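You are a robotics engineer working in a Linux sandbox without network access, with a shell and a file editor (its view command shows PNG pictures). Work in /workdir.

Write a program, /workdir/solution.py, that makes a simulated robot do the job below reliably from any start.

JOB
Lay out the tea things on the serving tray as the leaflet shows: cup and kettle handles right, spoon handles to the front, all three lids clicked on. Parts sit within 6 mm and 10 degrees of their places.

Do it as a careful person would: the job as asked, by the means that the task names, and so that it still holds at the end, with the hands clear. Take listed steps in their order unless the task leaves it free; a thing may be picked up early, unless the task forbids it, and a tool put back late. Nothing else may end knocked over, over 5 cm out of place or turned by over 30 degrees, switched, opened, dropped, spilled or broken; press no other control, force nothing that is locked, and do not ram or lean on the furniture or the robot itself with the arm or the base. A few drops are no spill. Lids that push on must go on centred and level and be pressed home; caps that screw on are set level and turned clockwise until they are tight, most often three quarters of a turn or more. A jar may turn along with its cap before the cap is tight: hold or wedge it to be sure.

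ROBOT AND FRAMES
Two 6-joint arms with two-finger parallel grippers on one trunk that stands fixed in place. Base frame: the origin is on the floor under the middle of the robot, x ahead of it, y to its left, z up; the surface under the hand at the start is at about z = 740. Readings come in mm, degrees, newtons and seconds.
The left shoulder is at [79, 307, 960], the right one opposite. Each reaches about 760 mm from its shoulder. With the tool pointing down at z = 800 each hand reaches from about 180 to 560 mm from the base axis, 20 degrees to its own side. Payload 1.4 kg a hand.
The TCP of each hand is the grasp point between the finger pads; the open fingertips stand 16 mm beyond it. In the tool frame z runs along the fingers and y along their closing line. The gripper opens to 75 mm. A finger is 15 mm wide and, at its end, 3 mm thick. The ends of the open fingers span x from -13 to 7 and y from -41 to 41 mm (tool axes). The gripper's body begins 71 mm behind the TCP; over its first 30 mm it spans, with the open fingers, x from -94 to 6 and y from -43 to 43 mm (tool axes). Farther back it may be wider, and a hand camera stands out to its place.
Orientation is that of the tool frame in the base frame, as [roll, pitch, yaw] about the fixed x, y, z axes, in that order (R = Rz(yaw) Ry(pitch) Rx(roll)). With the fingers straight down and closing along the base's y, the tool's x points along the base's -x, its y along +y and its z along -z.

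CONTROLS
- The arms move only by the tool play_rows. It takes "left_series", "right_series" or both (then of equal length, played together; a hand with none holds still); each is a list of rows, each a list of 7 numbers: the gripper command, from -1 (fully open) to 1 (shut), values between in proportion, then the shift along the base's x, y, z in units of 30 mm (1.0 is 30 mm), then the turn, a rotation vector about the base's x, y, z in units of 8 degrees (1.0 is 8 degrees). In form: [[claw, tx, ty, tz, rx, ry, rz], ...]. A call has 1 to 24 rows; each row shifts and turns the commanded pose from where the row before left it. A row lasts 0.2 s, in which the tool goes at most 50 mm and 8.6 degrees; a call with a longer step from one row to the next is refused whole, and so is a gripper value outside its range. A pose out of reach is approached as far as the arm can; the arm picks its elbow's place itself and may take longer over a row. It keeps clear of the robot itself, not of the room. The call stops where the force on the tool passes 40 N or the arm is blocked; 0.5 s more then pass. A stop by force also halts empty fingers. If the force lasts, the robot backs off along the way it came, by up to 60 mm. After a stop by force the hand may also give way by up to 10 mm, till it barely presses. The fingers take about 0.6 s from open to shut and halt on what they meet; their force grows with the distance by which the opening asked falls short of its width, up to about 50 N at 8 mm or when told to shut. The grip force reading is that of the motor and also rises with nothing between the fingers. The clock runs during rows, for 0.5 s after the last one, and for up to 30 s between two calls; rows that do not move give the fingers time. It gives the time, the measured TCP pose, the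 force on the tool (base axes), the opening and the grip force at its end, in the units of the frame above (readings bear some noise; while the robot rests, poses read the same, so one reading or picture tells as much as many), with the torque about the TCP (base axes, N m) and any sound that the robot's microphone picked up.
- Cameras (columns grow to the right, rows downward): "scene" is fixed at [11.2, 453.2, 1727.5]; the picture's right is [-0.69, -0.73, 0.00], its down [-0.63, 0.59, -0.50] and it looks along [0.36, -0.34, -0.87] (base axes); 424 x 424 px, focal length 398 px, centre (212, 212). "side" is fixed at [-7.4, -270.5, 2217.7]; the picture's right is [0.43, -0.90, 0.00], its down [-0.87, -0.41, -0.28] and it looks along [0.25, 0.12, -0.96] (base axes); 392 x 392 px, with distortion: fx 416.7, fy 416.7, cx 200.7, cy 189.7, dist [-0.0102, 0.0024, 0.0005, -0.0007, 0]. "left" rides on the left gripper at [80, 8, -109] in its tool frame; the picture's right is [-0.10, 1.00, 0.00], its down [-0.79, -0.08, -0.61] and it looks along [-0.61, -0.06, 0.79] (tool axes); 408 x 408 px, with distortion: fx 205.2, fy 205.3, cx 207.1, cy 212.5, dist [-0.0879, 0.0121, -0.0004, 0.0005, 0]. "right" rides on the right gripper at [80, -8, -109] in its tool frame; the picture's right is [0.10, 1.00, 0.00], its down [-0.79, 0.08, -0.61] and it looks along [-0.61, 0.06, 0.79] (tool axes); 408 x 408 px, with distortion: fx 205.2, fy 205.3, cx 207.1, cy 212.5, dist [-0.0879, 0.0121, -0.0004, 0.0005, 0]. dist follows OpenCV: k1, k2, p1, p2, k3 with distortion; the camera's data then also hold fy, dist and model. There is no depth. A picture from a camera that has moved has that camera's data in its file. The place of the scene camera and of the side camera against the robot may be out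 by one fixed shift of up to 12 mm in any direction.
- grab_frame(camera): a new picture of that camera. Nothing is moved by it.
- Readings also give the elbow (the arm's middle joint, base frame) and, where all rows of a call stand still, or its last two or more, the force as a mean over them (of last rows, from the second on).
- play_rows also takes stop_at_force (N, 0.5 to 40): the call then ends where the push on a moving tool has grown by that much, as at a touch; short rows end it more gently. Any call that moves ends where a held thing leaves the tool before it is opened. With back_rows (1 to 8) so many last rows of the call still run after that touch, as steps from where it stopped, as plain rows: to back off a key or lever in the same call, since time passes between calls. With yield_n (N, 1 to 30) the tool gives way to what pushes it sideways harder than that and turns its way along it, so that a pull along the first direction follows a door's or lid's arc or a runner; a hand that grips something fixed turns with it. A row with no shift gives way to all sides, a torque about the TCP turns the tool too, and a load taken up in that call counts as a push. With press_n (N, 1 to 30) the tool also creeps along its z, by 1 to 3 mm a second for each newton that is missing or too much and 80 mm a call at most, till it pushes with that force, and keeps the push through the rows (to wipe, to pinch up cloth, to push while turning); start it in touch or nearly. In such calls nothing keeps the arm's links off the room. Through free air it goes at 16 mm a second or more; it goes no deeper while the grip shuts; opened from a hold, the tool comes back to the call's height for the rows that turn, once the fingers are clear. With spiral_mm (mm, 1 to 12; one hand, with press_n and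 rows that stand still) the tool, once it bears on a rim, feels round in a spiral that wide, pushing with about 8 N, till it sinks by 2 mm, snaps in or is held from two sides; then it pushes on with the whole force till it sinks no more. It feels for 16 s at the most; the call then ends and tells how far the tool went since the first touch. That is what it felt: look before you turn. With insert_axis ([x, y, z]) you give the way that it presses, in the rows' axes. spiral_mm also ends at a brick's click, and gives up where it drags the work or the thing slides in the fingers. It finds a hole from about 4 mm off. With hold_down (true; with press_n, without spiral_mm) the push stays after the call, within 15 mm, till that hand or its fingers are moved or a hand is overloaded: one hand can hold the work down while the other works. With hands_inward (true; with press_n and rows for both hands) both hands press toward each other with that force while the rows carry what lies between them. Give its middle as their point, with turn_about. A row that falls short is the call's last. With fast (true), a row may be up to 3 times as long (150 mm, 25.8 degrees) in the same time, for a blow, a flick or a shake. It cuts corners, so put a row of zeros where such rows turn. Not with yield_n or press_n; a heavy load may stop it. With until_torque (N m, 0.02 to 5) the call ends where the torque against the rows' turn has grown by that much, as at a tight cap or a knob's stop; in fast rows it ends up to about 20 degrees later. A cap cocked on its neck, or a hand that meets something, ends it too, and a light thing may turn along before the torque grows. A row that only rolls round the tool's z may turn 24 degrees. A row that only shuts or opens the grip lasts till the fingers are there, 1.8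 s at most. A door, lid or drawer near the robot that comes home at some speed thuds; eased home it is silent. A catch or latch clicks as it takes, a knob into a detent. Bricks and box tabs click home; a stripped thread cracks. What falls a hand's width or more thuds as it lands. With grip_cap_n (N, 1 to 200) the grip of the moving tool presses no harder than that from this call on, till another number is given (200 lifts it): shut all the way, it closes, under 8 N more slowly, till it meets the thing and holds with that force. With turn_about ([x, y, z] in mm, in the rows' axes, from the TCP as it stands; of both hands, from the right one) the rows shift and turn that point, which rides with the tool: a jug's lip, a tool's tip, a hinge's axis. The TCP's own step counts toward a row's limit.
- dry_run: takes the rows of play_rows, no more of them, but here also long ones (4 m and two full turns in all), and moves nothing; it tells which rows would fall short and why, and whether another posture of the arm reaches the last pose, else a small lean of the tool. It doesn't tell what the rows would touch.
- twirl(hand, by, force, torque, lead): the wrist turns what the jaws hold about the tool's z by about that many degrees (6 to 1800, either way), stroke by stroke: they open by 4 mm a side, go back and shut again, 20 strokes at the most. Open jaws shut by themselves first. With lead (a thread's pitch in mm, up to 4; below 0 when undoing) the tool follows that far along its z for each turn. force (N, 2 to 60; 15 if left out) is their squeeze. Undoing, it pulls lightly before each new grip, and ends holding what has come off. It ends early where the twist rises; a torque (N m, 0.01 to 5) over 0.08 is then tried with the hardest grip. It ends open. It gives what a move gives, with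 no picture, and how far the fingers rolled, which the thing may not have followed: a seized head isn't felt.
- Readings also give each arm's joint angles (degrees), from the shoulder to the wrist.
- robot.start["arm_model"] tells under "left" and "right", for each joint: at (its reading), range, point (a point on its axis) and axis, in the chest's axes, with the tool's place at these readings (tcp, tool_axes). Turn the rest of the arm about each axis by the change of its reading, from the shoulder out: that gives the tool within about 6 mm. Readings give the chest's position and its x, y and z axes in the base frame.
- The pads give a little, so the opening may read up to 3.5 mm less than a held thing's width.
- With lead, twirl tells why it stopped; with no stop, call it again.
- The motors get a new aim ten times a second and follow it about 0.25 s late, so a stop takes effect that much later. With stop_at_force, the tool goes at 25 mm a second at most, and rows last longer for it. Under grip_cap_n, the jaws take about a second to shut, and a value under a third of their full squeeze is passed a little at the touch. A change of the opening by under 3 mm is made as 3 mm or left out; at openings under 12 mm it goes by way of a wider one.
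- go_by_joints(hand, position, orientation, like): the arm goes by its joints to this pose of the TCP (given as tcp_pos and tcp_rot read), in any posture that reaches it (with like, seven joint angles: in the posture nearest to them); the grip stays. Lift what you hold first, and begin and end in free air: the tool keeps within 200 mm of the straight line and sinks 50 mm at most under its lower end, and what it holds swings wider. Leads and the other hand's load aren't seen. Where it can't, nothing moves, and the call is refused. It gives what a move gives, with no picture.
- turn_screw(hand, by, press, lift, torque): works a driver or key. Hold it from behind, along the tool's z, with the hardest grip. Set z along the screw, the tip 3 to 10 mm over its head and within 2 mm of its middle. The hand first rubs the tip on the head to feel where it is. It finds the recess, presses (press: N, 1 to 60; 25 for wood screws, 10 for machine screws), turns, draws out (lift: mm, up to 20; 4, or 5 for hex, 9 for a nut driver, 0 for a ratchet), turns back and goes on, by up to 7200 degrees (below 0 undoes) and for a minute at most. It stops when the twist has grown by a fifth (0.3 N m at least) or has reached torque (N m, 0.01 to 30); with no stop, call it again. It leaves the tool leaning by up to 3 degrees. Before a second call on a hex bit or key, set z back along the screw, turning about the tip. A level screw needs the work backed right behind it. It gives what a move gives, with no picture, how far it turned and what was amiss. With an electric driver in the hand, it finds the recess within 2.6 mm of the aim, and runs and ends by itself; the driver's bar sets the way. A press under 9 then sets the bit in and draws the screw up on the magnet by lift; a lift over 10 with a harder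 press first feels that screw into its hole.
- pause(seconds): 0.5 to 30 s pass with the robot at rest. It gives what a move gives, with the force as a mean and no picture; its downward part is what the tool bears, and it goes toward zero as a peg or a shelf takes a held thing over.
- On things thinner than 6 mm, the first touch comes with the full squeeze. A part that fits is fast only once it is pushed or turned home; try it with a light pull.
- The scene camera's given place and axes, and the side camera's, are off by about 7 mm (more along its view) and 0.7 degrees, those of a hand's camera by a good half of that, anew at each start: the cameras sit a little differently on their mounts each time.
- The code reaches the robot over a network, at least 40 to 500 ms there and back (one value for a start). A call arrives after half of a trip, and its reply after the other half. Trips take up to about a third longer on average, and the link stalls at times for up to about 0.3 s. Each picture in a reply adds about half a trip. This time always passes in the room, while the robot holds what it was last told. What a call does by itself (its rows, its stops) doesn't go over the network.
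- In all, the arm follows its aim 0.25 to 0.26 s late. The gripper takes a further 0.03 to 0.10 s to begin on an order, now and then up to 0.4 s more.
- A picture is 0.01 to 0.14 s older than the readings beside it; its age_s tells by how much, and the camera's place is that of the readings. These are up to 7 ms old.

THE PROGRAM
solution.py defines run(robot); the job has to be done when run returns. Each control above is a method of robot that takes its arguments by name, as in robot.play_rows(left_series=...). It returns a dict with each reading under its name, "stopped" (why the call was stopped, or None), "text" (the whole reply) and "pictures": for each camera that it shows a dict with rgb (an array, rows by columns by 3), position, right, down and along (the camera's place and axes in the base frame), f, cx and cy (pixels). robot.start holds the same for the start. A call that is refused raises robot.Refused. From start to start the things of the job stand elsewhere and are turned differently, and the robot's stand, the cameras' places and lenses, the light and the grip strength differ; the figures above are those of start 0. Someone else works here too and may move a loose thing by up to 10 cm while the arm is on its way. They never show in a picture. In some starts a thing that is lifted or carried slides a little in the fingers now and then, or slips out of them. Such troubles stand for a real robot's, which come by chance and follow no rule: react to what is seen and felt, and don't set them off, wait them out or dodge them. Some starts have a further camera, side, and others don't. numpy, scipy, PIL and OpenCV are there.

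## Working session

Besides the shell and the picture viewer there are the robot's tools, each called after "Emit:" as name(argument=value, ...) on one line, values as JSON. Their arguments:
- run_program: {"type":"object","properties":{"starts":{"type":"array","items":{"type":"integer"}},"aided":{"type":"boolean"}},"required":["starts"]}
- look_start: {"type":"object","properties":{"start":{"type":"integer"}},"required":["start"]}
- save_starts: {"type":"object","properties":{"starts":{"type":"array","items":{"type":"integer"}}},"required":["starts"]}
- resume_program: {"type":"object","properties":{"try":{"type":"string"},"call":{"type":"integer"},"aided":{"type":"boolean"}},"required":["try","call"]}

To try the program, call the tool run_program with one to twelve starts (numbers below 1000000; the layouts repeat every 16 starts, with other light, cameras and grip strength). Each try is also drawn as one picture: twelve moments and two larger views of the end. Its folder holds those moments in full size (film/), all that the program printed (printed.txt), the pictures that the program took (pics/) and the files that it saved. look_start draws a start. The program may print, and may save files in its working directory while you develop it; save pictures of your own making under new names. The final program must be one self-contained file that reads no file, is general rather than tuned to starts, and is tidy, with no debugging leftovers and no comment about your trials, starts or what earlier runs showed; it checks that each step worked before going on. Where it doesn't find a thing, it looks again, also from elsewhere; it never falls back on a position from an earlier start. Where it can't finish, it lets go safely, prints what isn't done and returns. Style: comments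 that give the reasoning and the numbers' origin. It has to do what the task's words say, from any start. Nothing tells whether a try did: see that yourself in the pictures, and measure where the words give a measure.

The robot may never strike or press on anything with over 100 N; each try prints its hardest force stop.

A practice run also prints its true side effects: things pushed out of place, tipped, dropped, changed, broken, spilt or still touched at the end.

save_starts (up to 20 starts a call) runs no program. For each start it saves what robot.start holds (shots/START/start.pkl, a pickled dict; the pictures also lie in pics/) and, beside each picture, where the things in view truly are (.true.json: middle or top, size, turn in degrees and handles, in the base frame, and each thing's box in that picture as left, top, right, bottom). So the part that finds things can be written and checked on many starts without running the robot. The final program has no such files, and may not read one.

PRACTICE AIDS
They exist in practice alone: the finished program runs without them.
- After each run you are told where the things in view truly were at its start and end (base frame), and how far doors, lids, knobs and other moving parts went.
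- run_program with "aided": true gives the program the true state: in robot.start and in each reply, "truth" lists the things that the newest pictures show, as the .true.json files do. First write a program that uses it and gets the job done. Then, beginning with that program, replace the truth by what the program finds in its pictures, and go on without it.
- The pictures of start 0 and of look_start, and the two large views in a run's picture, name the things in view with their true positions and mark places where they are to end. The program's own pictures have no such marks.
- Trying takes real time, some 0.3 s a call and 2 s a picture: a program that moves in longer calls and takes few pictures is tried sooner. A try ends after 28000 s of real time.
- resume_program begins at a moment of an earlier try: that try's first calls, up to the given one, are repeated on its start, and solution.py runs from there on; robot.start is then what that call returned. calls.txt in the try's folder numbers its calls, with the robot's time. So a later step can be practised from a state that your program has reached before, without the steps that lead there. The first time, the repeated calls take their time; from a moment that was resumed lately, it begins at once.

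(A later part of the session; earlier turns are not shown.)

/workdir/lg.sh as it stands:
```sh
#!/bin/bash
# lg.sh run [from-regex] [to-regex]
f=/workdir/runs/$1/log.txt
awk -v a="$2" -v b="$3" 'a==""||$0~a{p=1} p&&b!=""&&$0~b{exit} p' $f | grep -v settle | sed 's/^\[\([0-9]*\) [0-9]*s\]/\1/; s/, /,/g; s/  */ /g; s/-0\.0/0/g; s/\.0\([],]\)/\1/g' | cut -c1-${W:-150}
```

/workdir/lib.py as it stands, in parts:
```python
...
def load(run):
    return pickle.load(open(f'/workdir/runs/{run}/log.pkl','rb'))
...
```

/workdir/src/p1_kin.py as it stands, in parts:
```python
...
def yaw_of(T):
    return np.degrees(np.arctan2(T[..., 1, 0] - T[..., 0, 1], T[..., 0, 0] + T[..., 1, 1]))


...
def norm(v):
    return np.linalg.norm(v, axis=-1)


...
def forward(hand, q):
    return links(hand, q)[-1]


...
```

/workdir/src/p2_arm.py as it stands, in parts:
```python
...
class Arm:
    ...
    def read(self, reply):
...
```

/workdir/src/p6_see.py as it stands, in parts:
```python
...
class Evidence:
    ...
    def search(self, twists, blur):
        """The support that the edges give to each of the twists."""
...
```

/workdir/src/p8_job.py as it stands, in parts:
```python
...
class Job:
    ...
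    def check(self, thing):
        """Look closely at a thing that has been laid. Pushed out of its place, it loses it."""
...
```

```bash
cd /workdir; W=120 ./lg.sh 034_start7 "SUGAR LID" "TEA LID" | grep -v "fit v.*tray\|reached\|grip " | head -120
```

```text
308 SUGAR LID cpu 37
308 take sugar lid at [551,-476,740] right tilt 15 at [546,-475,759] open 75 skew False
311 fit v[82] sugar lid d=[1.3,0.3,0.2,0,0,0.2] s=0.56 n=129
323 in_hand v83 d=[0.6,-0.3,0.5,-0.3,-0.2,0.3] s=0.58/0.58 gap 58.2 lean 0
323 put stage [542,-473,740] tilt 14 at [536,-477,759] level 1
325 in_hand v84 d=[0,0,0,0.1,-0.1,0] s=0.60/0.61 gap 58.2 lean 0
330 high 0.1
333 fit v[85] sugar lid d=[0.6,-3.2,0.6,0,0,-0.1] s=0.56 n=129
333 take sugar lid at [544,-471,741] right tilt 52 at [516,-488,757] open 75 skew False
335 fit v[86] sugar lid d=[0.3,0.7,-0.7,-0.1,0,0.1] s=0.64 n=111
347 in_hand v87 d=[1.4,0.7,-3,-6.5,10.8,-0.1] s=0.41/0.60 gap 58.2 lean 13
347 put FINAL [445,16,780] tilt 65 at [410,17,797] level 1
350 in_hand v88 d=[0,0,-0.1,0,-0.1,0] s=0.31/0.47 gap 58.2 lean 0
350 fit v[88] sugar tub d=[0,-0.3,0,-0.3,0.1,0.1] s=0.55 n=100
354 high -0.4
358 press False in 3 moved [0.6,1,-0.6]
359 put FINAL [445,16,780] tilt 64 at [410,17,797] level 1
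361 in_hand v89 d=[0,0,-0.1,0,-0.1,0] s=0.45/0.46 gap 58.2 lean 0
361 fit v[89] sugar tub d=[-0.3,0.2,0.1,-0.1,0,-0.1] s=0.58 n=100
366 high -1.2
370 press False in 3 moved [0.3,1.4,-1.3]
371 put FINAL [445,16,780] tilt 64 at [411,17,797] level 1
373 in_hand v90 d=[0,0,0,0,0,0] s=0.44/0.45 gap 58.2 lean 0
373 fit v[90] sugar tub d=[-0.6,0.1,0.1,0,0,-1] s=0.55 n=100
377 high 0.8
381 press False in 3 moved [0.7,1.9,-2.8]
382 put FINAL [445,17,780] tilt 64 at [411,19,798] level 1
384 in_hand v91 d=[0,0,0,0,0,0] s=0.47/0.47 gap 58.2 lean 1
384 fit v[91] sugar tub d=[-0.2,0.1,0,-0.1,0,0.1] s=0.57 n=100
392 high 5.3
396 press False in 3 moved [-0.2,2.1,-1.1]
397 put FINAL [445,17,780] tilt 64 at [411,19,798] level 1
399 in_hand v92 d=[0,0,0,0,0,0] s=0.46/0.46 gap 58.2 lean 1
399 fit v[92] sugar tub d=[-0.3,0.1,0,0,0,0.5] s=0.57 n=100
405 high -0.5
409 press False in 3 moved [0.2,0.9,-1.9]
410 put FINAL [445,18,780] tilt 64 at [411,19,798] level 1
412 in_hand v93 d=[0,0,0,0,0,0] s=0.44/0.45 gap 58.2 lean 0
412 fit v[93] sugar tub d=[-0.3,-0.1,0,0,0,0.2] s=0.55 n=100
416 high 5.9
420 press False in 3 moved [2.3,4.2,0]
421 put FINAL [445,18,780] tilt 64 at [411,19,798] level 1
423 in_hand v94 d=[0,0,0,0,0,0] s=0.47/0.48 gap 58.2 lean 1
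423 fit v[94] sugar tub d=[0,0,0,0,0,-0.1] s=0.57 n=100
428 high -0.2
432 press False in 3 moved [0.1,-0.5,-2.1]
437 fit v[95,96] sugar lid d=[-1.9,0.7,3.9,-5.4,0.2,1.4] s=0.73 n=214
437 stands [1.2,-2.2,3.1,5.4,-0.3,1.2]
437 CHECK sugar
443 fit v[98,99] sugar tub d=[-3,-6.4,-0.4,1.5,-0.3,1.2] s=0.22 n=53
443 checked None
443 SUGAR cpu 42
443 take sugar lid at [443,17,783] left tilt 5 at [459,17,803] open 75 skew False
445 fit v[100] sugar lid d=[-0.2,-0.9,-0.5,0,0,-0.3] s=0.76 n=122
454 in_hand v101 d=[0.3,-0.1,-0.5,0.3,-0.9,0.2] s=0.59/0.60 gap 58.4 lean 6
454 put stage [578,199,740] tilt 0 at [571,186,755] level 0
457 in_hand v102 d=[0,0,-0.1,0.1,0,0.1] s=0.56/0.57 gap 58.4 lean 2
463 high 2.2
466 fit v[103] sugar lid d=[3,-4.2,0.6,0,0,0.1] s=0.46 n=124
466 take sugar tub at [439,21,747] left tilt 53 at [401,22,789] open 74 skew False
468 fit v[104] sugar tub d=[3.2,8,0.2,-0.3,0,1.2] s=0.51 n=134
475 in_hand v105 d=[-1.1,-0.1,-0.5,0.1,-0.4,-0.4] s=0.56/0.58 gap 51.5 lean 0
475 put FINAL [445,16,746] tilt 52 at [408,17,789] level 1
477 in_hand v106 d=[-0.1,0,-0.1,0.1,0.4,0] s=0.55/0.57 gap 51.5 lean 1
482 high 3.0
487 fit v[107,108] sugar tub d=[1.6,-0.3,0.6,-0.7,-0.2,-0.1] s=0.60 n=296
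487 stands [1,0.7,0.5,-0.6,-0.2,-0.3]
487 = sugar TRUE [2.2,3] yaw 0.0 z [6,46] tilt 0
487 take sugar lid at [579,195,740] left tilt 28 at [576,190,759] open 75 skew False
489 fit v[109] sugar lid d=[-0.6,1.6,0.3,0,0,-0.4] s=0.53 n=130
503 in_hand v110 d=[0,0,-0.4,-0.1,0.3,0.3] s=0.53/0.55 gap 58.0 lean 0
503 put stage [566,187,740] tilt 28 at [563,192,760] level 1
505 in_hand v111 d=[0,0,-0.1,-0.1,-0.1,0.1] s=0.56/0.57 gap 58.0 lean 0
515 high 0.6
518 fit v[112] sugar lid d=[2.2,3.6,0.8,0,0,0.1] s=0.57 n=131
518 take sugar lid at [567,184,740] left tilt 15 at [574,171,759] open 75 skew False
520 fit v[113] sugar lid d=[-1.7,-0.9,0.4,0,0,-0.4] s=0.49 n=129
529 in_hand v114 d=[-1.2,1.7,-0.8,-0.5,-0.2,-0.1] s=0.59/0.59 gap 58.2 lean 1
529 put FINAL [446,15,779] tilt 13 at [461,15,796] level 1
531 in_hand v115 d=[0,0,0,0,-0.2,-0.2] s=0.61/0.61 gap 58.2 lean 0
531 fit v[115] sugar tub d=[-0.1,-0.1,0,0.1,0,0.1] s=0.42 n=82
540 high 6.2
544 press False in 3 moved [0.6,2.1,-6]
545 put FINAL [446,15,780] tilt 13 at [461,15,796] level 1
547 in_hand v116 d=[0.5,-0.2,-0.1,0.8,5,0] s=0.32/0.56 gap 58.2 lean 5
547 put FINAL [446,15,780] tilt 14 at [461,15,797] level 0
549 in_hand v117 d=[0,0,0,0,-0.1,0] s=0.55/0.55 gap 58.2 lean 4
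549 fit v[117] sugar tub d=[-0.3,-0.7,0,0.1,0,-0.2] s=0.43 n=85
553 high -0.3
557 press False in 3 moved [2.3,-0.4,-1.2]
558 put FINAL [445,16,780] tilt 15 at [460,16,797] level 0
560 in_hand v118 d=[-0.2,0,-0.1,0,-0.5,-0.1] s=0.54/0.56 gap 58.2 lean 3
560 fit v[118] sugar tub d=[0.2,0.7,0.1,0,0,0.2] s=0.43 n=85
566 high -0.5
570 press False in 3 moved [0,-0.8,-1]
571 put FINAL [446,16,780] tilt 15 at [461,15,797] level 0
573 in_hand v119 d=[0,0,0,0,-0.4,0] s=0.55/0.56 gap 58.2 lean 3
573 fit v[119] sugar tub d=[0.3,0.2,0.1,0,0,0.3] s=0.42 n=82
577 high 1.9
581 press False in 3 moved [1.4,-0.3,-3]
582 put FINAL [446,15,780] tilt 15 at [461,15,797] level 0
584 in_hand v120 d=[0,0,0.4,-0.9,3.4,-0.3] s=0.45/0.55 gap 58.2 lean 6
584 fit v[120] sugar tub d=[-0.3,0.1,0,0.1,0,0.4] s=0.45 n=86
588 high -0.6
592 press False in 3 moved [0.6,0.2,-2.1]
593 put stage [566,187,740] tilt 21 at [573,175,756] level 1
595 in_hand v121 d=[-0.1,0.4,0.5,-3.1,-1.4,0.6] s=0.41/0.60 gap 58.2 lean 3
600 high 0.8
603 fit v[122] sugar lid d=[-1.3,0.6,0.8,0.1,0,0.4] s=0.50 n=129
603 take sugar lid at [571,188,740] left tilt 15 at [568,192,759] open 75 skew False
605 fit v[123] sugar lid d=[-2.1,-0.9,0.2,0,0,-0.2] s=0.51 n=129
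615 in_hand v124 d=[-0.5,0.6,-0.4,-0.3,-0.3,0.7] s=0.54/0.54 gap 58.2 lean 0
615 put stage [566,187,740] tilt 14 at [564,191,757] level 1
617 in_hand v125 d=[0,0,0,0.1,0.1,0.1] s=0.58/0.58 gap 58.2 lean 0
623 high 0.5
626 fit v[126] sugar lid d=[2.7,2.7,0.7,0,0,-0.1] s=0.52 n=130
626 take sugar lid at [566,185,740] left tilt 15 at [573,171,759] open 75 skew False
628 fit v[127] sugar lid d=[-1.6,-0.6,0.4,0,0,-0.1] s=0.48 n=129
639 in_hand v128 d=[-0.6,0.8,-0.6,-0.2,-0.3,0.1] s=0.58/0.58 gap 58.2 lean 1
639 put FINAL [446,15,780] tilt 14 at [463,16,798] level 1
```

```bash
cd /workdir; grep -n "REVIEW" runs/034_start2/log.txt; awk '/REVIEW/{n++} n==2' runs/034_start2/log.txt | head -30 | cut -c1-130; cat show.py
```

```text
83:[194 424s] REVIEW
424:[608 1258s] REVIEW
546:[1046 2163s] REVIEW
572:[1246 2565s] REVIEW
[608 1258s] REVIEW
[610 1263s]    fit v[139] tray d=[-1.0, -1.1, -0.2, -0.0, -0.0, 0.1] s=0.48 n=539
[612 1266s]    fit v[140] tray d=[-0.1, -0.3, 0.8, 0.0, 0.0, 0.1] s=0.58 n=871
[615 1274s]    fit v[141] tray d=[0.7, 0.4, 1.0, -0.0, -0.0, 0.1] s=0.53 n=846
[617 1279s]    fit v[142] tray d=[1.4, 0.6, 1.1, -0.0, -0.0, 0.1] s=0.52 n=726
[617 1279s]    fit v[142, 140] stand d=[4.9, -2.0, 0.2, -0.0, 0.6, 1.3] s=0.40 n=158
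[617 1279s]    fit v[139, 140] kettle d=[-4.0, 2.7, 0.6, 0.4, 0.5, -1.9] s=0.21 n=191
[617 1279s]   CHECK kettle
[623 1293s]    fit v[144] tray d=[0.9, -2.4, 0.1, 0.0, 0.1, -0.0] s=0.54 n=460
[623 1293s]    fit v[145] tray d=[0.9, -2.1, -0.7, -0.0, 0.1, -0.0] s=0.57 n=497
[623 1293s]    fit v[144, 145] kettle d=[2.4, 0.6, -0.0, -1.0, 0.0, -3.3] s=0.19 n=187
[623 1293s]   LOOK FOR kettle
[629 1304s]    find kettle [(np.float64(0.09), [420.0, -207.0]), (np.float64(0.07), [316.0, -96.0]), (np.float64(0.06), [428.0, -1
[641 1333s]    find kettle [(np.float64(0.08), [650.0, 5.0]), (np.float64(0.06), [239.0, -85.0]), (np.float64(0.03), [426.0, -327.
[657 1370s]    find kettle [(np.float64(0.08), [651.0, 13.0]), (np.float64(0.07), [195.0, -54.0]), (np.float64(0.06), [304.0, 145.
[657 1370s] SURVEY
[753 1564s] survey 21
[753 1564s]   checked None
[753 1564s]    fit v[142, 140] napkin pack d=[0.1, 0.0, -0.4, 0.1, 0.2, -0.1] s=0.77 n=222
[753 1564s]    fit v[140, 141] sugar lid d=[-0.2, 0.2, 0.7, -0.4, 0.6, 0.0] s=0.73 n=290
[753 1564s]    fit v[142, 141] tea lid d=[-0.4, 0.0, -0.5, 0.3, -0.1, -0.1] s=0.71 n=286
[753 1564s]    fit v[142, 140] saucer d=[0.6, 0.0, -0.2, 0.2, -0.3, -0.4] s=0.69 n=563
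[753 1564s]    fit v[141, 139] saucer d=[-0.0, 0.0, 0.5, -0.1, -0.2, 0.1] s=0.66 n=406
[753 1564s]    fit v[140, 139] coaster d=[-0.3, -0.0, 0.3, 0.0, 1.2, 0.4] s=0.64 n=220
[753 1564s]    fit v[139, 140] sweet d=[0.5, 0.0, 0.2, -0.2, 0.5, 0.2] s=0.64 n=124
[753 1564s]    fit v[142, 141] spoon d=[0.0, 0.1, 0.2, 0.3, 0.0, -0.1] s=0.40 n=131
[753 1564s]    fit v[139, 140] spoon d=[-0.1, -0.7, -0.2, 0.2, -0.2, -0.4] s=0.45 n=154
[753 1564s]  = review
[753 1564s] KETTLE cpu 74
[753 1564s] SURVEY
"""show.py run view[:fit][:half] ... -> v/a.png ; fit index default 0; 'r' = raw picture"""
from lib import *
K=make_kinds();d=load(sys.argv[1]);ims=[];lab=[]
def view_of(d,i):
    l=d['log'][i];v=View(dict(l['pic'],rgb=l['rgb']),l['pose'],l['gap']);v.tcp=l['tcp'];v.mask_hand(v.tcp);return v
for a in sys.argv[2:]:
    p=a.split(':');i=int(p[0]);v=view_of(d,i);l=d['log'][i]
    if len(p)>1 and p[1]=='r' or not l['fits']: ims.append(bright(v.rgb));lab.append(a);continue
    f=l['fits'][int(p[1]) if len(p)>1 and p[1] else 0];sh=K[f['bodies'][0][0]].shape
    w=virt(v,apply(f['pose'],sh.middle),float(p[2]) if len(p)>2 else sh.radius*1.15,408,up=-v.pose[:3,1]);im=bright(w.rgb)
    _,pts,_,_=outline(sh,f['pose'],v,[(K[n].shape,P) for n,P in f['others']]);dots(w,im,pts,(255,0,0),.8);ims.append(im);lab.append(f"{a} {f['score']:.2f}")
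sheet(ims,'v/a.png',min(len(ims),3 if len(ims)!=4 and len(ims)<7 else 4),1,lab)
```

```bash
cd /workdir; python3 show.py 034_start2 139:1 140:2 144:1 145:1; grep -h "fit v\[[0-9]*, [0-9]*\] \(kettle\|stand\|glass\|coaster\) " runs/034_*/log.txt | awk '{print $5, $(NF-1)}' | sort | awk '{a[$1]=a[$1]" "substr($2,3)} END{for(k in a)print k,a[k]}'; grep -h "kettle lid" runs/034_start2/log.txt | cut -c1-120
```

```text
319]  0.35 0.42
301]  0.33 0.67
179]  0.55
161]  0.51
66]  0.40 0.42 0.47 0.47
43]  0.34 0.35 0.36 0.37 0.37 0.39 0.40 0.42
255]  0.52
95]  0.58
67]  0.39
326]  0.44 0.45
256]  0.30 0.66
191]  0.44 0.51
186]  0.36
163]  0.63 0.63
158]  0.46
140]  0.21 0.40 0.70
112]  0.60
68]  0.39
304]  0.32
192]  0.36 0.67
159]  0.55
136]  0.59 0.64
97]  0.63
328]  0.43
193]  0.43
188]  0.41 0.51
170]  0.27 0.59
137]  0.26 0.39 0.50
329]  0.31 0.66
287]  0.48
189]  0.32 0.47 0.65
171]  0.46 0.66
166]  0.41 0.42
143]  0.60
120]  0.62
115]  0.64
48]  0.37 0.37
195]  0.37 0.38 0.42
172]  0.21 0.29 0.37 0.42 0.43 0.48 0.56
167]  0.22 0.47 0.59
144]  0.52
139]  0.59 0.64
121]  0.61
102]  0.61
82]  0.49
196]  0.32 0.64
173]  0.33 0.59
168]  0.52
150]  0.35 0.55
145]  0.19
60]  0.40 0.44 0.50
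174]  0.54
169]  0.40 0.44 0.63
413]  0.44
320]  0.43
152]  0.47 0.66
147]  0.48
105]  0.56 0.60 0.61
62]  0.39 0.40 0.43 0.44
414]  0.53
181]  0.53 0.56
176]  0.30
153]  0.32 0.65
148]  0.63
125]  0.62
63]  0.42 0.45 0.48
58]  0.38 0.42 0.42
415]  0.45
298]  0.31 0.44
182]  0.28 0.37 0.70
177]  0.36
149]  0.28 0.54
64]  0.40 0.43 0.47
59]  0.47 0.50
300]  0.46
299]  0.43
253]  0.65
160]  0.22 0.42 0.43 0.57
155]  0.53
[369 769s]   take kettle lid at [608.0, 135.0, 740.0] left tilt 28 at [602, 133, 773] open 51 skew False
[372 778s]    fit v[91] kettle lid d=[-0.8, 1.8, -0.5, -0.0, 0.1, -0.5] s=0.58 n=145
[399 826s]    fit v[94, 95] kettle lid d=[-1.1, -0.0, -0.6, -1.0, 2.0, 0.1] s=0.58 n=284
[399 826s]  = kettle lid 
```

View /workdir/v/a.png

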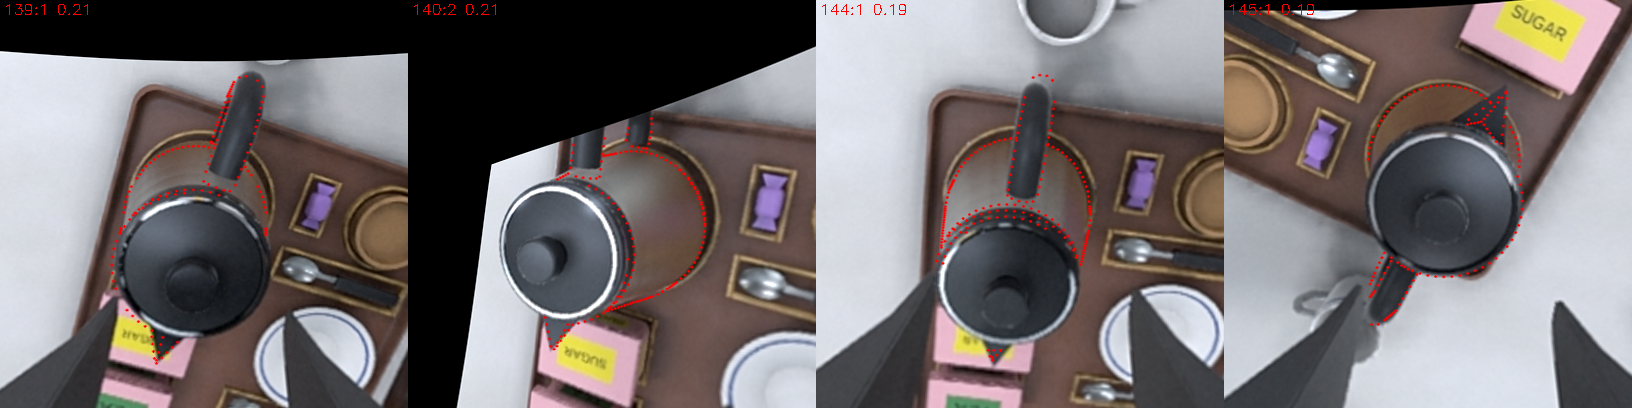

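```bash
cd /workdir; W=125 ./lg.sh 034_start7 "LEFT SPOON" "REVIEW" | grep -v "fit v.*tray" | head -70
```

```text
896 LEFT SPOON cpu 69
896 take spoon at [562,-32,740] right tilt 28 at [555,-49,760] open 30 skew False
898 fit v[174] spoon d=[3.9,-1.8,-0.1,0,0,3.8] s=0.16 n=62
898 blocked: it isn't there
898 RECOVER it isn't there gap 29.9
899 grip 30 gap 29.9 F 0 moved [0,0,-0.1]
900 LOOK FOR spoon
906 find spoon [(np.float64(0.44),[630,-27]),(np.float64(0.38),[530,-132]),(np.float64(0.21),[507,53])]
906 take spoon at [630,-27,740] right tilt 42 at [626,-45,759] open 65 skew True
908 fit v[178] spoon d=[5,0.2,0.1,0,0,3.2] s=0.52 n=46
912 reached,left [-3.3,-1.3,-8.4,-0.4,0.7,0] F [-2,0,2]
915 grip 0 gap 0.0 F 43 moved [-1.9,3.2,-1.5]
915 blocked: the jaws missed it
915 RECOVER the jaws missed it gap 0.0
916 grip 65 gap 64.9 F 0 moved [-2,-1.3,-3]
917 LOOK FOR spoon
923 find spoon [(np.float64(0.45),[529,-132]),(np.float64(0.26),[666,-35]),(np.float64(0.12),[503,-83])]
923 take spoon at [529,-132,740] right tilt 38 at [538,-111,760] open 30 skew False
925 fit v[182] spoon d=[0.3,0,-0.1,0,0,0] s=0.41 n=65
928 reached,left [1.7,1.2,4,0.3,-0.6,0.1] F [-1,0,2]
931 grip 0 gap 12.0 F 22 moved [0.5,0.4,0.6]
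933 in_hand v183 d=[0.2,0.3,0.5,-0.3,0.1,0.3] s=0.22/0.21 gap 12.0 lean 0
933 put stage [314,-279,740] tilt 38 at [314,-257,758] level 1
935 in_hand v184 d=[0,0,0,0,0,0] s=0.17/0.15 gap 12.0 lean 0
944 reached,left [0.3,-1.7,-6,-0.3,-0.5,-0.1] F [-2,-1,12]
945 high 5.0
946 grip 30 gap 29.9 F 0 moved [-0.1,-4.4,-6.9]
948 fit v[185] spoon d=[-0.2,-0.4,0.3,0,0,-0.2] s=0.34 n=82
948 take spoon at [314,-279,740] right tilt -0 at [314,-264,760] open 30 skew False
950 fit v[186] spoon d=[0,-2.8,-0.1,0,0,-1.3] s=0.36 n=64
954 reached,left [-1.6,-0.6,0.1,0.1,0.2,0.4] F [0,-2,2]
956 grip 0 gap 12.4 F 21 moved [-0.3,0.1,-0.1]
958 in_hand v187 d=[0,0.1,0,0.2,0.1,-0.2] s=0.37/0.59 gap 12.4 lean 0
958 put FINAL [282,96,749] tilt 0 at [267,96,768] level 1
961 in_hand v188 d=[0,0.1,0,0,0,-0.2] s=0.30/0.36 gap 12.2 lean 0
964 reached,left [1.1,-0.2,-0.7,-0.1,0.1,-0.2] F [0,0,2]
964 high 0.8
965 grip 21 gap 21.4 F 0 moved [0,0.1,-0.2]
969 fit v[189,190] spoon d=[-4,-1.7,0.1,0.4,-0.4,-4.2] s=0.17 n=139
969 LOOK FOR spoon
977 find spoon [(np.float64(0.13),[228,102]),(np.float64(0.13),[218,201]),(np.float64(0.07),[398,-14])]
989 find spoon [(np.float64(0.24),[507,81]),(np.float64(0.24),[415,309]),(np.float64(0.15),[306,247])]
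989 stands [12.2,225.4,0,0,0,-91.2]
989 take spoon at [507,81,746] left tilt 42 at [512,136,765] open 50 skew True
992 fit v[199] spoon d=[3.9,-1,0.1,0,0,2.5] s=0.19 n=44
992 blocked: it isn't there
992 RECOVER it isn't there gap 49.7
993 grip 50 gap 49.7 F 0 moved [0,0.1,-0.1]
994 LOOK FOR spoon
1001 find spoon [(np.float64(0.13),[456,60]),(np.float64(0.11),[504,-22]),(np.float64(0.09),[392,-54])]
1013 find spoon [(np.float64(0.36),[671,-35]),(np.float64(0.22),[270,246]),(np.float64(0.17),[457,241])]
1013 take spoon at [636,-25,740] right tilt 52 at [634,-62,758] open 65 skew True
1015 fit v[208] spoon d=[7.5,-0.2,0.9,0,0,3.4] s=0.08 n=57
1015 blocked: it isn't there
1015 RECOVER it isn't there gap 63.9
1016 grip 65 gap 63.9 F 0 moved [-0.2,0,-0.2]
1017 LOOK FOR spoon
1023 find spoon [(np.float64(0.23),[665,-40]),(np.float64(0.13),[501,-89]),(np.float64(0.12),[499,47])]
1035 find spoon [(np.float64(0.22),[508,134]),(np.float64(0.2),[663,-35]),(np.float64(0.14),[453,-189])]
1035 take spoon at [508,134,746] left tilt 33 at [508,153,766] open 30 skew False
1038 fit v[217] spoon d=[0.4,0.3,0,0,0,-3.2] s=0.06 n=51
1038 blocked: it isn't there
1038 RECOVER it isn't there gap 29.7
1039 grip 30 gap 29.7 F 0 moved [0,0.1,-0.1]
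1040 LOOK FOR spoon
1046 find spoon [(np.float64(0.18),[458,240]),(np.float64(0.12),[501,-1]),(np.float64(0.09),[501,132])]
1057 find spoon [(np.float64(0.18),[675,-88]),(np.float64(0.18),[458,240]),(np.float64(0.17),[670,214])]
1057 LOOK FOR spoon
1063 find spoon [(np.float64(0.19),[675,-88]),(np.float64(0.11),[743,-145]),(np.float64(0.05),[656,5])]
1075 find spoon [(np.float64(0.3),[885,-200]),(np.float64(0.13),[501,-136]),(np.float64(0.11),[741,-147])]
```

```bash
cd /workdir; python3 show.py 034_start7 174:r 175:r 178:r 182:r 178 182 186 189:1; python3 - <<'EOF'
import pickle
d=pickle.load(open('runs/034_start7/log.pkl','rb'))
for i in (10,170,173,174,175,178,179,182,186):
    print(i,d['log'][i]['n'],[(t['centre'],t['yaw']) for t in d['log'][i]['truth'] if 'spoon' in t['name']])
th=pickle.loads(pickle.load(open(f'runs/034_start7/check.pkl','rb'))['stand'])['things']
import numpy as np
print([(P[:2,3].round(),np.degrees(np.arctan2(P[1,0],P[0,0])).round()) for n,P,p in th if n=='spoon'])
EOF
```

```text
10 25 [([564.0, -33.0, 745.0], -22.0), ([639.0, -25.0, 745.0], 4.0)]
170 884 [([551.0, -82.0, 745.0], -22.0), ([639.0, -25.0, 745.0], 4.0)]
173 896 [([551.0, -82.0, 745.0], -22.0), ([639.0, -25.0, 745.0], 4.0)]
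174 898 [([551.0, -82.0, 745.0], -22.0), ([639.0, -25.0, 745.0], 4.0)]
175 902 [([551.0, -82.0, 745.0], -22.0), ([639.0, -25.0, 745.0], 4.0)]
178 908 [([551.0, -82.0, 745.0], -22.0), ([639.0, -25.0, 745.0], 4.0)]
179 919 [([551.0, -82.0, 745.0], -22.0), ([675.0, -34.0, 745.0], 5.0)]
182 925 [([551.0, -82.0, 745.0], -22.0), ([675.0, -34.0, 745.0], 5.0)]
186 950 [([316.0, -223.0, 756.0], -1.0), ([675.0, -34.0, 745.0], 5.0)]
[(array([636., -25.]), np.float64(4.0)), (array([562., -32.]), np.float64(-22.0))]
```

View /workdir/v/a.png

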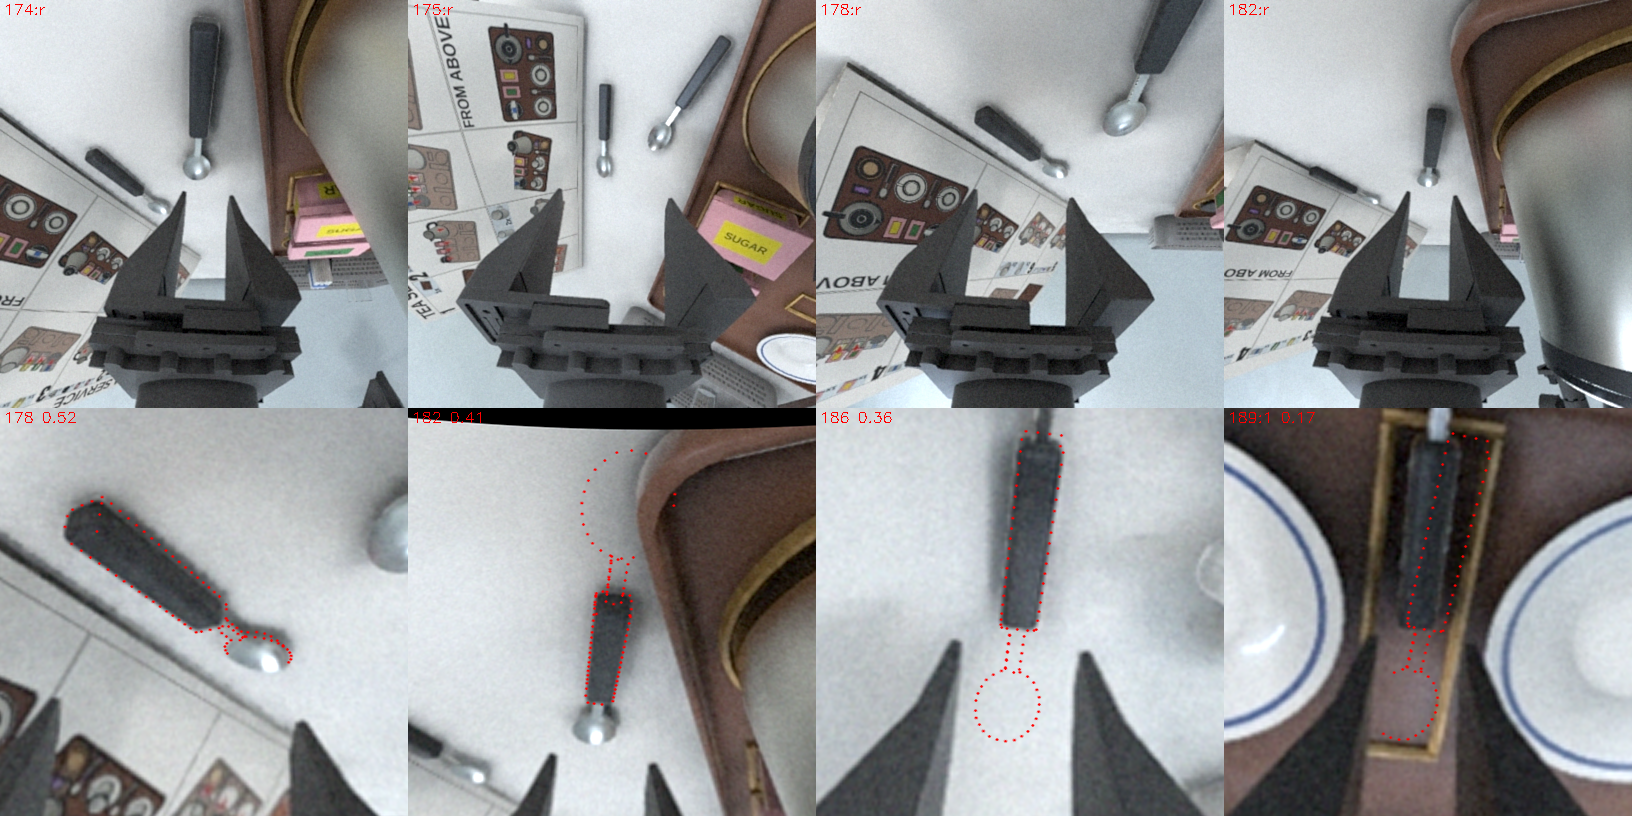

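```bash
cd /workdir; for r in 034_start1 034_start5 034_start9; do W=150 ./lg.sh $r | grep -B3 -A7 '!! .*held thing left' | grep -v "blocked\|RECOVER"; done; python3 - <<'EOF'
import pickle,numpy as np
from lib import *
for r in ('033_start4','034_start1','034_start5','034_start9'):
    d=pickle.load(open(f'runs/{r}/log.pkl','rb'))
    import re
    n=int(re.search(r'\[(\d+) \d+s\]    !! \S+ the held',open(f'runs/{r}/log.txt').read())[1])
    f=[f for f in d['fr'] if f['n']==n][0];print(r,forward(f['h'],f['q0'])[:3,3].round(),forward(f['h'],f['q'])[:3,3].round(),forward(f['h'],f['to'])[:3,3].round())
# moved things
for r in ['033_start3','033_start4']+[f'034_start{k}' for k in (0,1,2,5,6,7,8,9)]:
    d=pickle.load(open(f'runs/{r}/log.pkl','rb'));prev={}
    L=open(f'runs/{r}/log.txt').read()
    if "isn't there" in L: print(r,re.findall(r"\[(\d+) \d+s\]    blocked: it isn't",L)[:3])
d=pickle.load(open(f'runs/034_start7/log.pkl','rb'));p=None
for i,l in enumerate(d['log'][:175]):
    c=[t['centre'] for t in l['truth'] or [] if 'spoon' in t['name']]
    if c!=p and len(c)==2: print(i,l['n'],c,l['h'],l['tcp'][:3,3].round());p=c
EOF
```

```text
423 grip 0 gap 58.1 F 34 moved [0,-0.5,0]
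425 in_hand v104 d=[1,-0.1,0.7,0.2,0.3,1] s=0.66/0.66 gap 58.1 lean 1
425 put FINAL [403,96,780] tilt 28 at [372,99,799] level 0
426 !! None the held thing left the tool; the commanded pose is now the 
427 grip 75 gap 74.7 F 0 moved [0,0,0.1]
429 LOOK FOR tea lid
435 find tea lid [(np.float64(0.6),[533,-203])]
435 take tea lid at [533,-203,740] right tilt 15 at [529,-205,759] open 75 skew False
437 fit v[108] tea lid d=[1.1,0.8,0.1,0,0,-0.3] s=0.64 n=129
759 grip 0 gap 58.6 F 18 moved [0.2,-1,-1.3]
761 in_hand v174 d=[0.2,-0.1,0.1,0.2,-0.1,0] s=0.44/0.43 gap 58.6 lean 1
761 put FINAL [214,-138,749] tilt 28 at [219,-133,836] level 1
762 !! None the held thing left the tool; the commanded pose is now the 
763 grip 75 gap 74.9 F 0 moved [0,-0.1,0]
765 LOOK FOR glass
771 find glass [(np.float64(0.53),[357,541]),(np.float64(0.05),[500,394]),(np.float64(0.04),[292,421])]
771 take glass at [357,541,744] left tilt 28 at [357,535,831] open 75 skew False
773 fit v[178] glass d=[-0.8,1.1,0.3,0,0,-0.2] s=0.55 n=107
160 fit v[54] kettle d=[0.1,0.2,1,-0.1,0,0.4] s=0.60 n=132
164 reached,left [1.2,-0.5,-0.1,-0.2,-0.1,-0.4] F [0,1,2]
165 grip 0 gap 4.8 F 50 moved [-1.2,-2.3,0.4]
166 !! None the held thing left the tool; the commanded pose is now the 
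167 grip 28 gap 27.9 F 0 moved [0.1,-0.2,0]
169 LOOK FOR kettle
175 find kettle [(np.float64(0.5),[431,563]),(np.float64(0.06),[313,493])]
175 take kettle at [431,563,744] left tilt 29 at [409,531,877] open 28 skew False
177 fit v[58] kettle d=[1.3,-0.3,1,-0.2,0.1,0.1] s=0.60 n=141
033_start4 [ 530. -302.  822.] [ 502. -104.  825.] [415.  45. 813.]
034_start1 [ 541. -399.  807.] [ 534. -136.  851.] [372. 108. 831.]
034_start5 [356. 526. 868.] [363. 470. 948.] [ 225. -126.  872.]
034_start9 [419. 542. 883.] [421. 544. 943.] [419. 542. 929.]
034_start7 ['898', '992', '1015']
034_start8 ['526']
0 5 [[564.0, -33.0, 745.0], [639.0, -25.0, 745.0]] right [321. -24. 948.]
44 113 [[551.0, -82.0, 745.0], [639.0, -25.0, 745.0]] right [ 527. -282.  823.]
```

```bash
cd /workdir; cat > mv.py <<'EOF'
"""things that moved while the hand was not at them"""
from lib import *
import glob
for r in sys.argv[1:]:
    try: d=pickle.load(open(f'runs/{r}/log.pkl','rb'))['log']
    except Exception: continue
    seen={}
    for i,l in enumerate(d):
        by={}
        for t in l['truth'] or []: by.setdefault(t['name'],[]).append(t)
        for n,ts in by.items():
            if n in seen and len(ts)==len(seen[n][0]):
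                for a,b in zip(seen[n][0],ts):
                    dd=norm(np.subtract(a['centre'],b['centre']));j=seen[n][1]
                    near=min(norm(d[k]['tcp'][:2,3]-c['centre'][:2]) for k in range(j,i+1) for c in (a,b))
                    if dd>4 and (near>75 or i<40) and 'tray' not in n and 'pack' not in n[:0]: print(r,i,l['n'],n,a['centre'],b['centre'],b['yaw']-a['yaw'],'hand',d[j]['tcp'][:3,3].round(),l['tcp'][:3,3].round())
            seen[n]=(ts,i)
EOF
python3 mv.py $(ls runs | awk '$0>="026"') | cut -c1-170 | head -40
```

```text
027_start2 156 590 small guest kettle [438.0, -95.0, 812.0] [446.0, -85.0, 812.0] 0.0 hand [436. 124. 798.] [ 546. -401.  781.]
027_start2 156 590 banded napkin pack [469.0, 215.0, 787.0] [480.0, 230.0, 787.0] -2.0 hand [436. 124. 798.] [ 546. -401.  781.]
027_start2 156 590 round napkin stand [469.0, 212.0, 774.0] [480.0, 222.0, 774.0] 0.0 hand [436. 124. 798.] [ 546. -401.  781.]
027_start2 156 590 pink sugar tub [462.0, 39.0, 766.0] [472.0, 49.0, 766.0] 0.0 hand [436. 124. 798.] [ 546. -401.  781.]
027_start2 156 590 sugar sachet pack [459.0, 39.0, 767.0] [468.0, 49.0, 767.0] -1.0 hand [436. 124. 798.] [ 546. -401.  781.]
027_start3 100 473 banded napkin pack [386.0, 208.0, 787.0] [381.0, 207.0, 787.0] 1.0 hand [298. 220. 823.] [274. 208. 831.]
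027_start3 100 473 round napkin stand [387.0, 203.0, 774.0] [382.0, 202.0, 774.0] 1.0 hand [298. 220. 823.] [274. 208. 831.]
027_start3 100 473 pink tea tub [390.0, 108.0, 766.0] [386.0, 107.0, 766.0] 0.0 hand [298. 220. 823.] [274. 208. 831.]
027_start3 104 493 round napkin stand [382.0, 202.0, 774.0] [378.0, 201.0, 774.0] 1.0 hand [299. 220. 823.] [270. 205. 828.]
027_start3 104 493 blue-rimmed saucer [221.0, 22.0, 754.0] [218.0, 19.0, 754.0] 1.0 hand [299. 220. 823.] [270. 205. 828.]
027_start3 108 511 banded napkin pack [377.0, 207.0, 787.0] [372.0, 205.0, 787.0] 1.0 hand [298. 219. 822.] [269. 200. 828.]
027_start3 108 511 round napkin stand [378.0, 201.0, 774.0] [373.0, 199.0, 774.0] 0.0 hand [298. 219. 822.] [269. 200. 828.]
027_start3 178 866 rimmed cork coaster [207.0, -118.0, 756.0] [206.0, -122.0, 755.0] 1.0 hand [285. 522. 873.] [285. 522. 761.]
031_start3 39 87 round napkin stand [635.0, -523.0, 768.0] [725.0, -544.0, 768.0] -9.0 hand [ 420.  -66. 1033.] [ 637. -528.  812.]
033_start3 124 538 small guest kettle [372.0, -108.0, 812.0] [377.0, -108.0, 812.0] 0.0 hand [ 273. -112.  812.] [ 264. -141.  829.]
034_start5 131 552 banded napkin pack [403.0, 187.0, 787.0] [398.0, 185.0, 787.0] 1.0 hand [307. 210. 823.] [286. 192. 833.]
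034_start5 131 552 round napkin stand [405.0, 184.0, 774.0] [399.0, 182.0, 774.0] 1.0 hand [307. 210. 823.] [286. 192. 833.]
034_start5 131 552 blue-rimmed saucer [239.0, 12.0, 754.0] [236.0, 8.0, 754.0] 1.0 hand [307. 210. 823.] [286. 192. 833.]
034_start5 131 552 pink tea tub [404.0, 94.0, 766.0] [399.0, 92.0, 766.0] 1.0 hand [307. 210. 823.] [286. 192. 833.]
034_start5 131 552 tea bag pack [402.0, 93.0, 767.0] [398.0, 91.0, 767.0] 1.0 hand [307. 210. 823.] [286. 192. 833.]
034_start5 144 620 small guest kettle [384.0, -126.0, 812.0] [388.0, -125.0, 812.0] -2.0 hand [ 286. -131.  815.] [ 256. -134.  825.]
034_start7 44 113 black-handled spoon [564.0, -33.0, 745.0] [551.0, -82.0, 745.0] 0.0 hand [457. 144. 815.] [ 527. -282.  823.]
```

```bash
cd /workdir; awk '/^\[90[6-9] |^\[91[0-7] /' runs/034_start7/log.txt | cut -c1-150; python3 - <<'EOF'
from lib import *
d=pickle.load(open('runs/034_start7/log.pkl','rb'))
th=pickle.loads(pickle.load(open(f'runs/034_start7/check.pkl','rb'))['left spoon'])['things']
print([(n,P[:3,3].round(),yaw_of(P).round()) for n,P,p in th if n in('leaflet','tray')])
for f in d['fr']:
    if 906<=f['n']<=915: print(f['n'],f['q'].round(1),(f['to']-f['q']).round(1),(f['aim']-f['q']).round(1))
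EOF
grep -h "reached, left" runs/034_*/log.txt runs/033_*/log.txt | python3 -c "
import sys,numpy as np
v=np.array([eval(l.split('left ')[1].split(' F')[0])[:3] for l in sys.stdin]);print(len(v),np.percentile(np.linalg.norm(v,axis=1),[50,90,95,99]).round(1),np.sort(v[:,2])[:25])"
```

```text
[906 1356s]    find spoon [(np.float64(0.44), [630.0, -27.0]), (np.float64(0.38), [530.0, -132.0]), (np.float64(0.21), [507.0, 53.0])]
[906 1356s]   take spoon at [630.0, -27.0, 740.0] right tilt 42 at [626, -45, 759] open 65 skew True
[908 1361s]    fit v[178] spoon d=[5.0, 0.2, 0.1, -0.0, -0.0, 3.2] s=0.52 n=46
[911 1365s]    settle [-0.6, -1.7, 0.1] -> [-0.1, -0.0, 1.2, 0.2, 0.2, 0.1] in 1
[912 1366s]    reached, left [-3.3, -1.3, -8.4, -0.4, 0.7, 0.0] F [-2.0, -0.0, 2.0]
[914 1368s]    settle [-2.6, -1.7, -8.1] -> [-4.1, -1.6, -7.3, -0.1, 1.4, -0.5] in 2
[915 1372s]    grip 0 gap 0.0 F 43 moved [-1.9, 3.2, -1.5]
[915 1372s]    blocked: the jaws missed it
[915 1372s]   RECOVER the jaws missed it gap 0.0
[916 1374s]    grip 65 gap 64.9 F 0 moved [-2.0, -1.3, -3.0]
[917 1376s]   LOOK FOR spoon
[('tray', array([359.,  30., 740.]), np.float64(-91.0)), ('leaflet', array([670.,  69., 741.]), np.float64(-90.0))]
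907 [ 20.1  68.7 -45.5 -59.6 -21.7 -26.6] [ 0.3 -0.9  0.9 -0.3  0.2 -0.2] [-0.1  0.5  2.2 -1.7 -0.6  0.3]
909 [ 19.9  75.  -52.4 -57.7 -23.9 -30. ] [-0.  -0.9  1.2 -0.6  0.2 -0.1] [-0.3  0.4  1.1 -0.5 -0.5 -0.7]
910 [ 19.9  74.6 -50.4 -60.  -23.7 -30.1] [ 0.   0.1 -0.4  0.7  0.   0. ] [-0.2 -2.3  0.9 -0.9  0.9 -0.3]
912 [ 19.9  75.2 -51.  -60.5 -23.7 -30. ] [ 0.   0.4  0.7 -0.3  0.  -0.1] [-0.1  1.2  1.6 -1.4 -0.6 -0.2]
552 [2.  4.2 6.2 8.2] [-10.   -8.6  -8.4  -8.3  -8.2  -8.2  -7.2  -7.1  -7.   -6.8  -6.7  -6.6
  -6.6  -6.5  -6.3  -6.2  -6.1  -6.   -6.   -5.9  -5.8  -5.5  -4.8  -4.5
  -4.4]
```

```bash
cd /workdir; f(){ W=115 ./lg.sh "$@" | grep -v "fit v.*tray\|grip "; }; f 034_start5 "LEFT SPOON" "RIGHT SPOON" | head -24; f 034_start6 "GLASS" "LEFT CUP" | grep "take\|put\|stands\|=\|high\|in_hand\|fit"; f 034_start0 "STAND" "TEA cpu" | grep "take\|put\|stands\|=\|high"; f 034_start1 "SUGAR LID" "TEA LID" | grep "take\|put\|stands\|=\|high\|press\|bloc\|in_hand"
```

```text
620 LEFT SPOON cpu 73
620 take spoon at [525,-78,740] right tilt -0 at [527,-111,759] open 30 skew False
622 blocked: the arm fell short
622 RECOVER the arm fell short gap 30.1
625 LOOK FOR spoon
631 find spoon [(np.float64(0.49),[526,-79]),(np.float64(0.27),[587,-121]),(np.float64(0.17),[621,-19])]
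631 take spoon at [526,-79,740] right tilt 0 at [526,-88,760] open 30 skew False
633 fit v[148] spoon d=[0.7,0.4,0,0,0,-1.9] s=0.63 n=71
636 reached,left [1.9,0.3,2.3,0.3,-0.5,0.1] F [-2,-2,2]
641 in_hand v149 d=[-0.2,0.5,-0.1,-0.2,0,1.7] s=0.72/0.73 gap 12.2 lean 1
641 put stage [506,-377,740] tilt -1 at [506,-369,759] level 1
644 in_hand v150 d=[0,-0.2,0,0,0,-0.2] s=0.41/0.44 gap 12.2 lean 0
649 reached,left [-0.9,-0.2,-4.1,0.2,0.3,-0.1] F [-7,0,4]
650 high 3.0
653 fit v[151] spoon d=[-0.9,1,0.2,0,0,-0.3] s=0.50 n=81
653 take spoon at [507,-378,740] right tilt -0 at [507,-363,760] open 30 skew False
655 fit v[152] spoon d=[0.3,0.6,0.1,0,0,0] s=0.51 n=64
662 reached,left [-0.7,0.3,-0.3,0.1,0.3,0.1] F [0,0,2]
665 in_hand v153 d=[-0.1,0,0.2,-0.6,0.1,0.7] s=0.64/0.64 gap 12.2 lean 1
665 put FINAL [235,90,749] tilt -1 at [219,90,769] level 1
668 in_hand v154 d=[0,-0.1,0,0,-0.1,0] s=0.40/0.44 gap 12.2 lean 0
676 reached,left [-0.4,1.3,0.2,0.2,0.1,0.1] F [-1,-4,2]
676 high 0.7
683 fit v[155,156] spoon d=[2.4,1.7,1.1,0.8,-0.2,0.3] s=0.35 n=133
610 take glass at [295,508,745] left tilt -0 at [292,508,831] open 75 skew False
612 fit v[140] glass d=[1.2,1,0.3,0,0,-0.3] s=0.88 n=112
619 in_hand v141 d=[0.8,-0.6,0.4,0.6,-0.3,-0.5] s=0.80/0.81 gap 57.5 lean 1
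619 put FINAL [289,-105,750] tilt -2 at [286,-106,835] level 1
622 in_hand v142 d=[0,0,0,0,0,0] s=0.34/0.34 gap 57.5 lean 2
622 fit v[142] coaster d=[-0.1,-0.1,0,0,0,-0.1] s=0.54 n=94
628 high 1.3
633 fit v[143,144] glass d=[-1.2,2.1,2.7,0.3,-0.3,-0.1] s=0.52 n=220
633 stands [-3.5,3,2.4,0.3,-0.4,-0.1]
639 fit v[146,147] coaster d=[-0.1,0.6,-1.7,2.6,0.7,0.5] s=0.48 n=220
639 take glass at [284,-105,753] right tilt 1 at [288,-108,839] open 75 skew False
641 fit v[148] glass d=[-0.8,-0.1,-0.6,0,0,-0.6] s=0.62 n=106
650 in_hand v149 d=[-0.9,0.7,0.8,0.4,0.7,0.3] s=0.43/0.46 gap 58.5 lean 2
650 put FINAL [289,-105,748] tilt 3 at [297,-110,833] level 1
652 in_hand v150 d=[0,0,0.1,0.1,0.1,0] s=0.38/0.43 gap 58.5 lean 4
652 fit v[150] coaster d=[0.1,0.6,0.1,0,0,0.1] s=0.47 n=102
656 high 3.2
661 fit v[151,152] glass d=[-3.2,-1.9,2.9,-2.2,0,-1.3] s=0.47 n=215
661 stands [-3.6,-3,3.7,-2.1,0.1,-1.4]
666 fit v[154,155] coaster d=[0.4,-1.5,-0.2,-0.3,0.2,0.7] s=0.53 n=215
666 take glass at [288,-109,752] right tilt 2 at [293,-111,838] open 75 skew False
668 fit v[156] glass d=[-0.5,-0.6,-0.4,0,0,-0.2] s=0.59 n=105
674 in_hand v157 d=[-0.6,0.2,0.7,0.8,0.6,0.1] s=0.40/0.43 gap 58.6 lean 3
674 put FINAL [290,-105,748] tilt 3 at [297,-110,834] level 1
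676 in_hand v158 d=[-0.1,0,0.1,0.1,0.1,0] s=0.38/0.40 gap 58.6 lean 4
676 fit v[158] coaster d=[0,1,0.1,0,0,0.1] s=0.46 n=100
683 high 2.4
688 fit v[159,160] glass d=[-1.2,-2.3,2.9,-2.2,-0.1,-1] s=0.43 n=214
688 stands [0.1,-2,3.8,-2.1,-0.1,-1.1]
688 = glass TRUE [2.4,2.8] yaw 0 z [12,104] tilt 0
83 take stand at [701,-482,740] right tilt 52 at [696,-476,780] open 74 skew True
85 fit v[39] stand d=[-2.1,1.1,-0.2,0.1,0,-0.2] s=0.49 n=136
99 in_hand v40 d=[0.7,-1.1,0.2,0.2,0.5,4.9] s=0.24/0.23 gap 34.2 lean 1
99 put FINAL [408,201,746] tilt 53 at [408,193,788] level 1
102 in_hand v41 d=[0,0.1,0.2,0,-0.1,0] s=0.36/0.41 gap 34.2 lean 0
111 high 0.8
116 fit v[42,43] stand d=[3.4,5.5,2.1,1.6,-0.2,-0.3] s=0.37 n=274
116 stands [2.7,4,2.1,1.5,-0.1,-0.4]
116 take stand at [412,198,748] left tilt 1 at [411,201,790] open 54 skew False
119 fit v[44] stand d=[0.2,-0.3,0,0,0,1] s=0.45 n=124
126 in_hand v45 d=[0,-0.6,-0.2,0.1,-0.3,0.6] s=0.55/0.55 gap 33.0 lean 2
126 put FINAL [408,201,746] tilt -0 at [408,206,791] level 1
128 in_hand v46 d=[0,-0.1,-0.1,0,0,0.1] s=0.54/0.55 gap 33.0 lean 0
132 high -2.2
137 fit v[47,48] stand d=[-1.7,-1.8,1.2,-1,-0.9,0.1] s=0.37 n=250
137 stands [-3,-1.9,0.5,-1,-0.9,0.2]
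137 = stand TRUE [-1.8,0.3] yaw 0.0 z [6,62] tilt 0
320 take sugar lid at [473,-558,740] right tilt 15 at [468,-558,759] open 75 skew False
323 fit v[88] sugar lid d=[-0.9,1.1,0.8,0,0,0.1] s=0.57 n=129
330 in_hand v89 d=[-0.4,0.4,0.4,0.1,-0.3,0.1] s=0.60/0.61 gap 58.5 lean 0
330 put stage [290,-538,740] tilt 15 at [288,-534,758] level 1
332 in_hand v90 d=[0,0.2,0.1,-0.3,-0.2,-0.1] s=0.54/0.57 gap 58.5 lean 0
342 high 1.8
345 fit v[91] sugar lid d=[-0.3,-3.7,1.1,-0.1,0,-0.3] s=0.49 n=129
345 take sugar lid at [291,-542,741] right tilt 0 at [294,-548,759] open 75 skew False
347 fit v[92] sugar lid d=[0.1,0.6,0.6,0,0,-0.1] s=0.50 n=125
356 in_hand v93 d=[0.7,-0.5,0.6,-1.3,-0.6,-0.3] s=0.64/0.65 gap 58.5 lean 1
356 put FINAL [397,20,780] tilt -2 at [403,19,797] level 1
359 in_hand v94 d=[0,0.1,0,0,-0.1,-0.1] s=0.68/0.68 gap 58.5 lean 1
359 fit v[94] sugar tub d=[0,-0.1,0,0,0,0] s=0.48 n=3
364 high 5.7
368 press False in 3 moved [-1.3,0.8,-3.1]
369 put FINAL [397,20,780] tilt -2 at [403,19,797] level 1
371 in_hand v95 d=[-0.1,0.1,0.1,-0.3,-7.4,-0.1] s=0.52/0.68 gap 58.5 lean 7
371 blocked: there is no room for the hand
372 put stage [291,-541,742] tilt -9 at [293,-548,759] level 1
375 in_hand v96 d=[-0.4,0.7,-0.2,-0.2,-0.1,0.1] s=0.50/0.52 gap 58.5 lean 1
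382 high 2.8
385 fit v[97] sugar lid d=[-0.5,-2.1,0.8,0,0,-0.3] s=0.41 n=124
385 take sugar lid at [292,-543,743] right tilt 0 at [294,-550,761] open 75 skew False
387 fit v[98] sugar lid d=[0.4,-0.9,0.2,0,0,0.1] s=0.50 n=125
394 in_hand v99 d=[0.3,0.2,-0.4,-1.5,-0.5,-0.4] s=0.56/0.60 gap 58.5 lean 2
394 put FINAL [397,20,780] tilt -2 at [404,19,797] level 1
397 in_hand v100 d=[0,0.1,-0.2,0,-0.2,-0.1] s=0.63/0.69 gap 58.5 lean 1
397 fit v[100] sugar tub d=[0,0,0,0,0,0] s=0.00 n=0
401 high 1.6
404 press True in 2 moved [-0.3,-0.7,-1.1]
409 fit v[101,102] sugar lid d=[0.7,-0.3,-0.6,0.3,0.6,0.1] s=0.76 n=286
409 stands [-0.3,0.4,-0.7,0.3,0.6,0]
409 = sugar lid 
```

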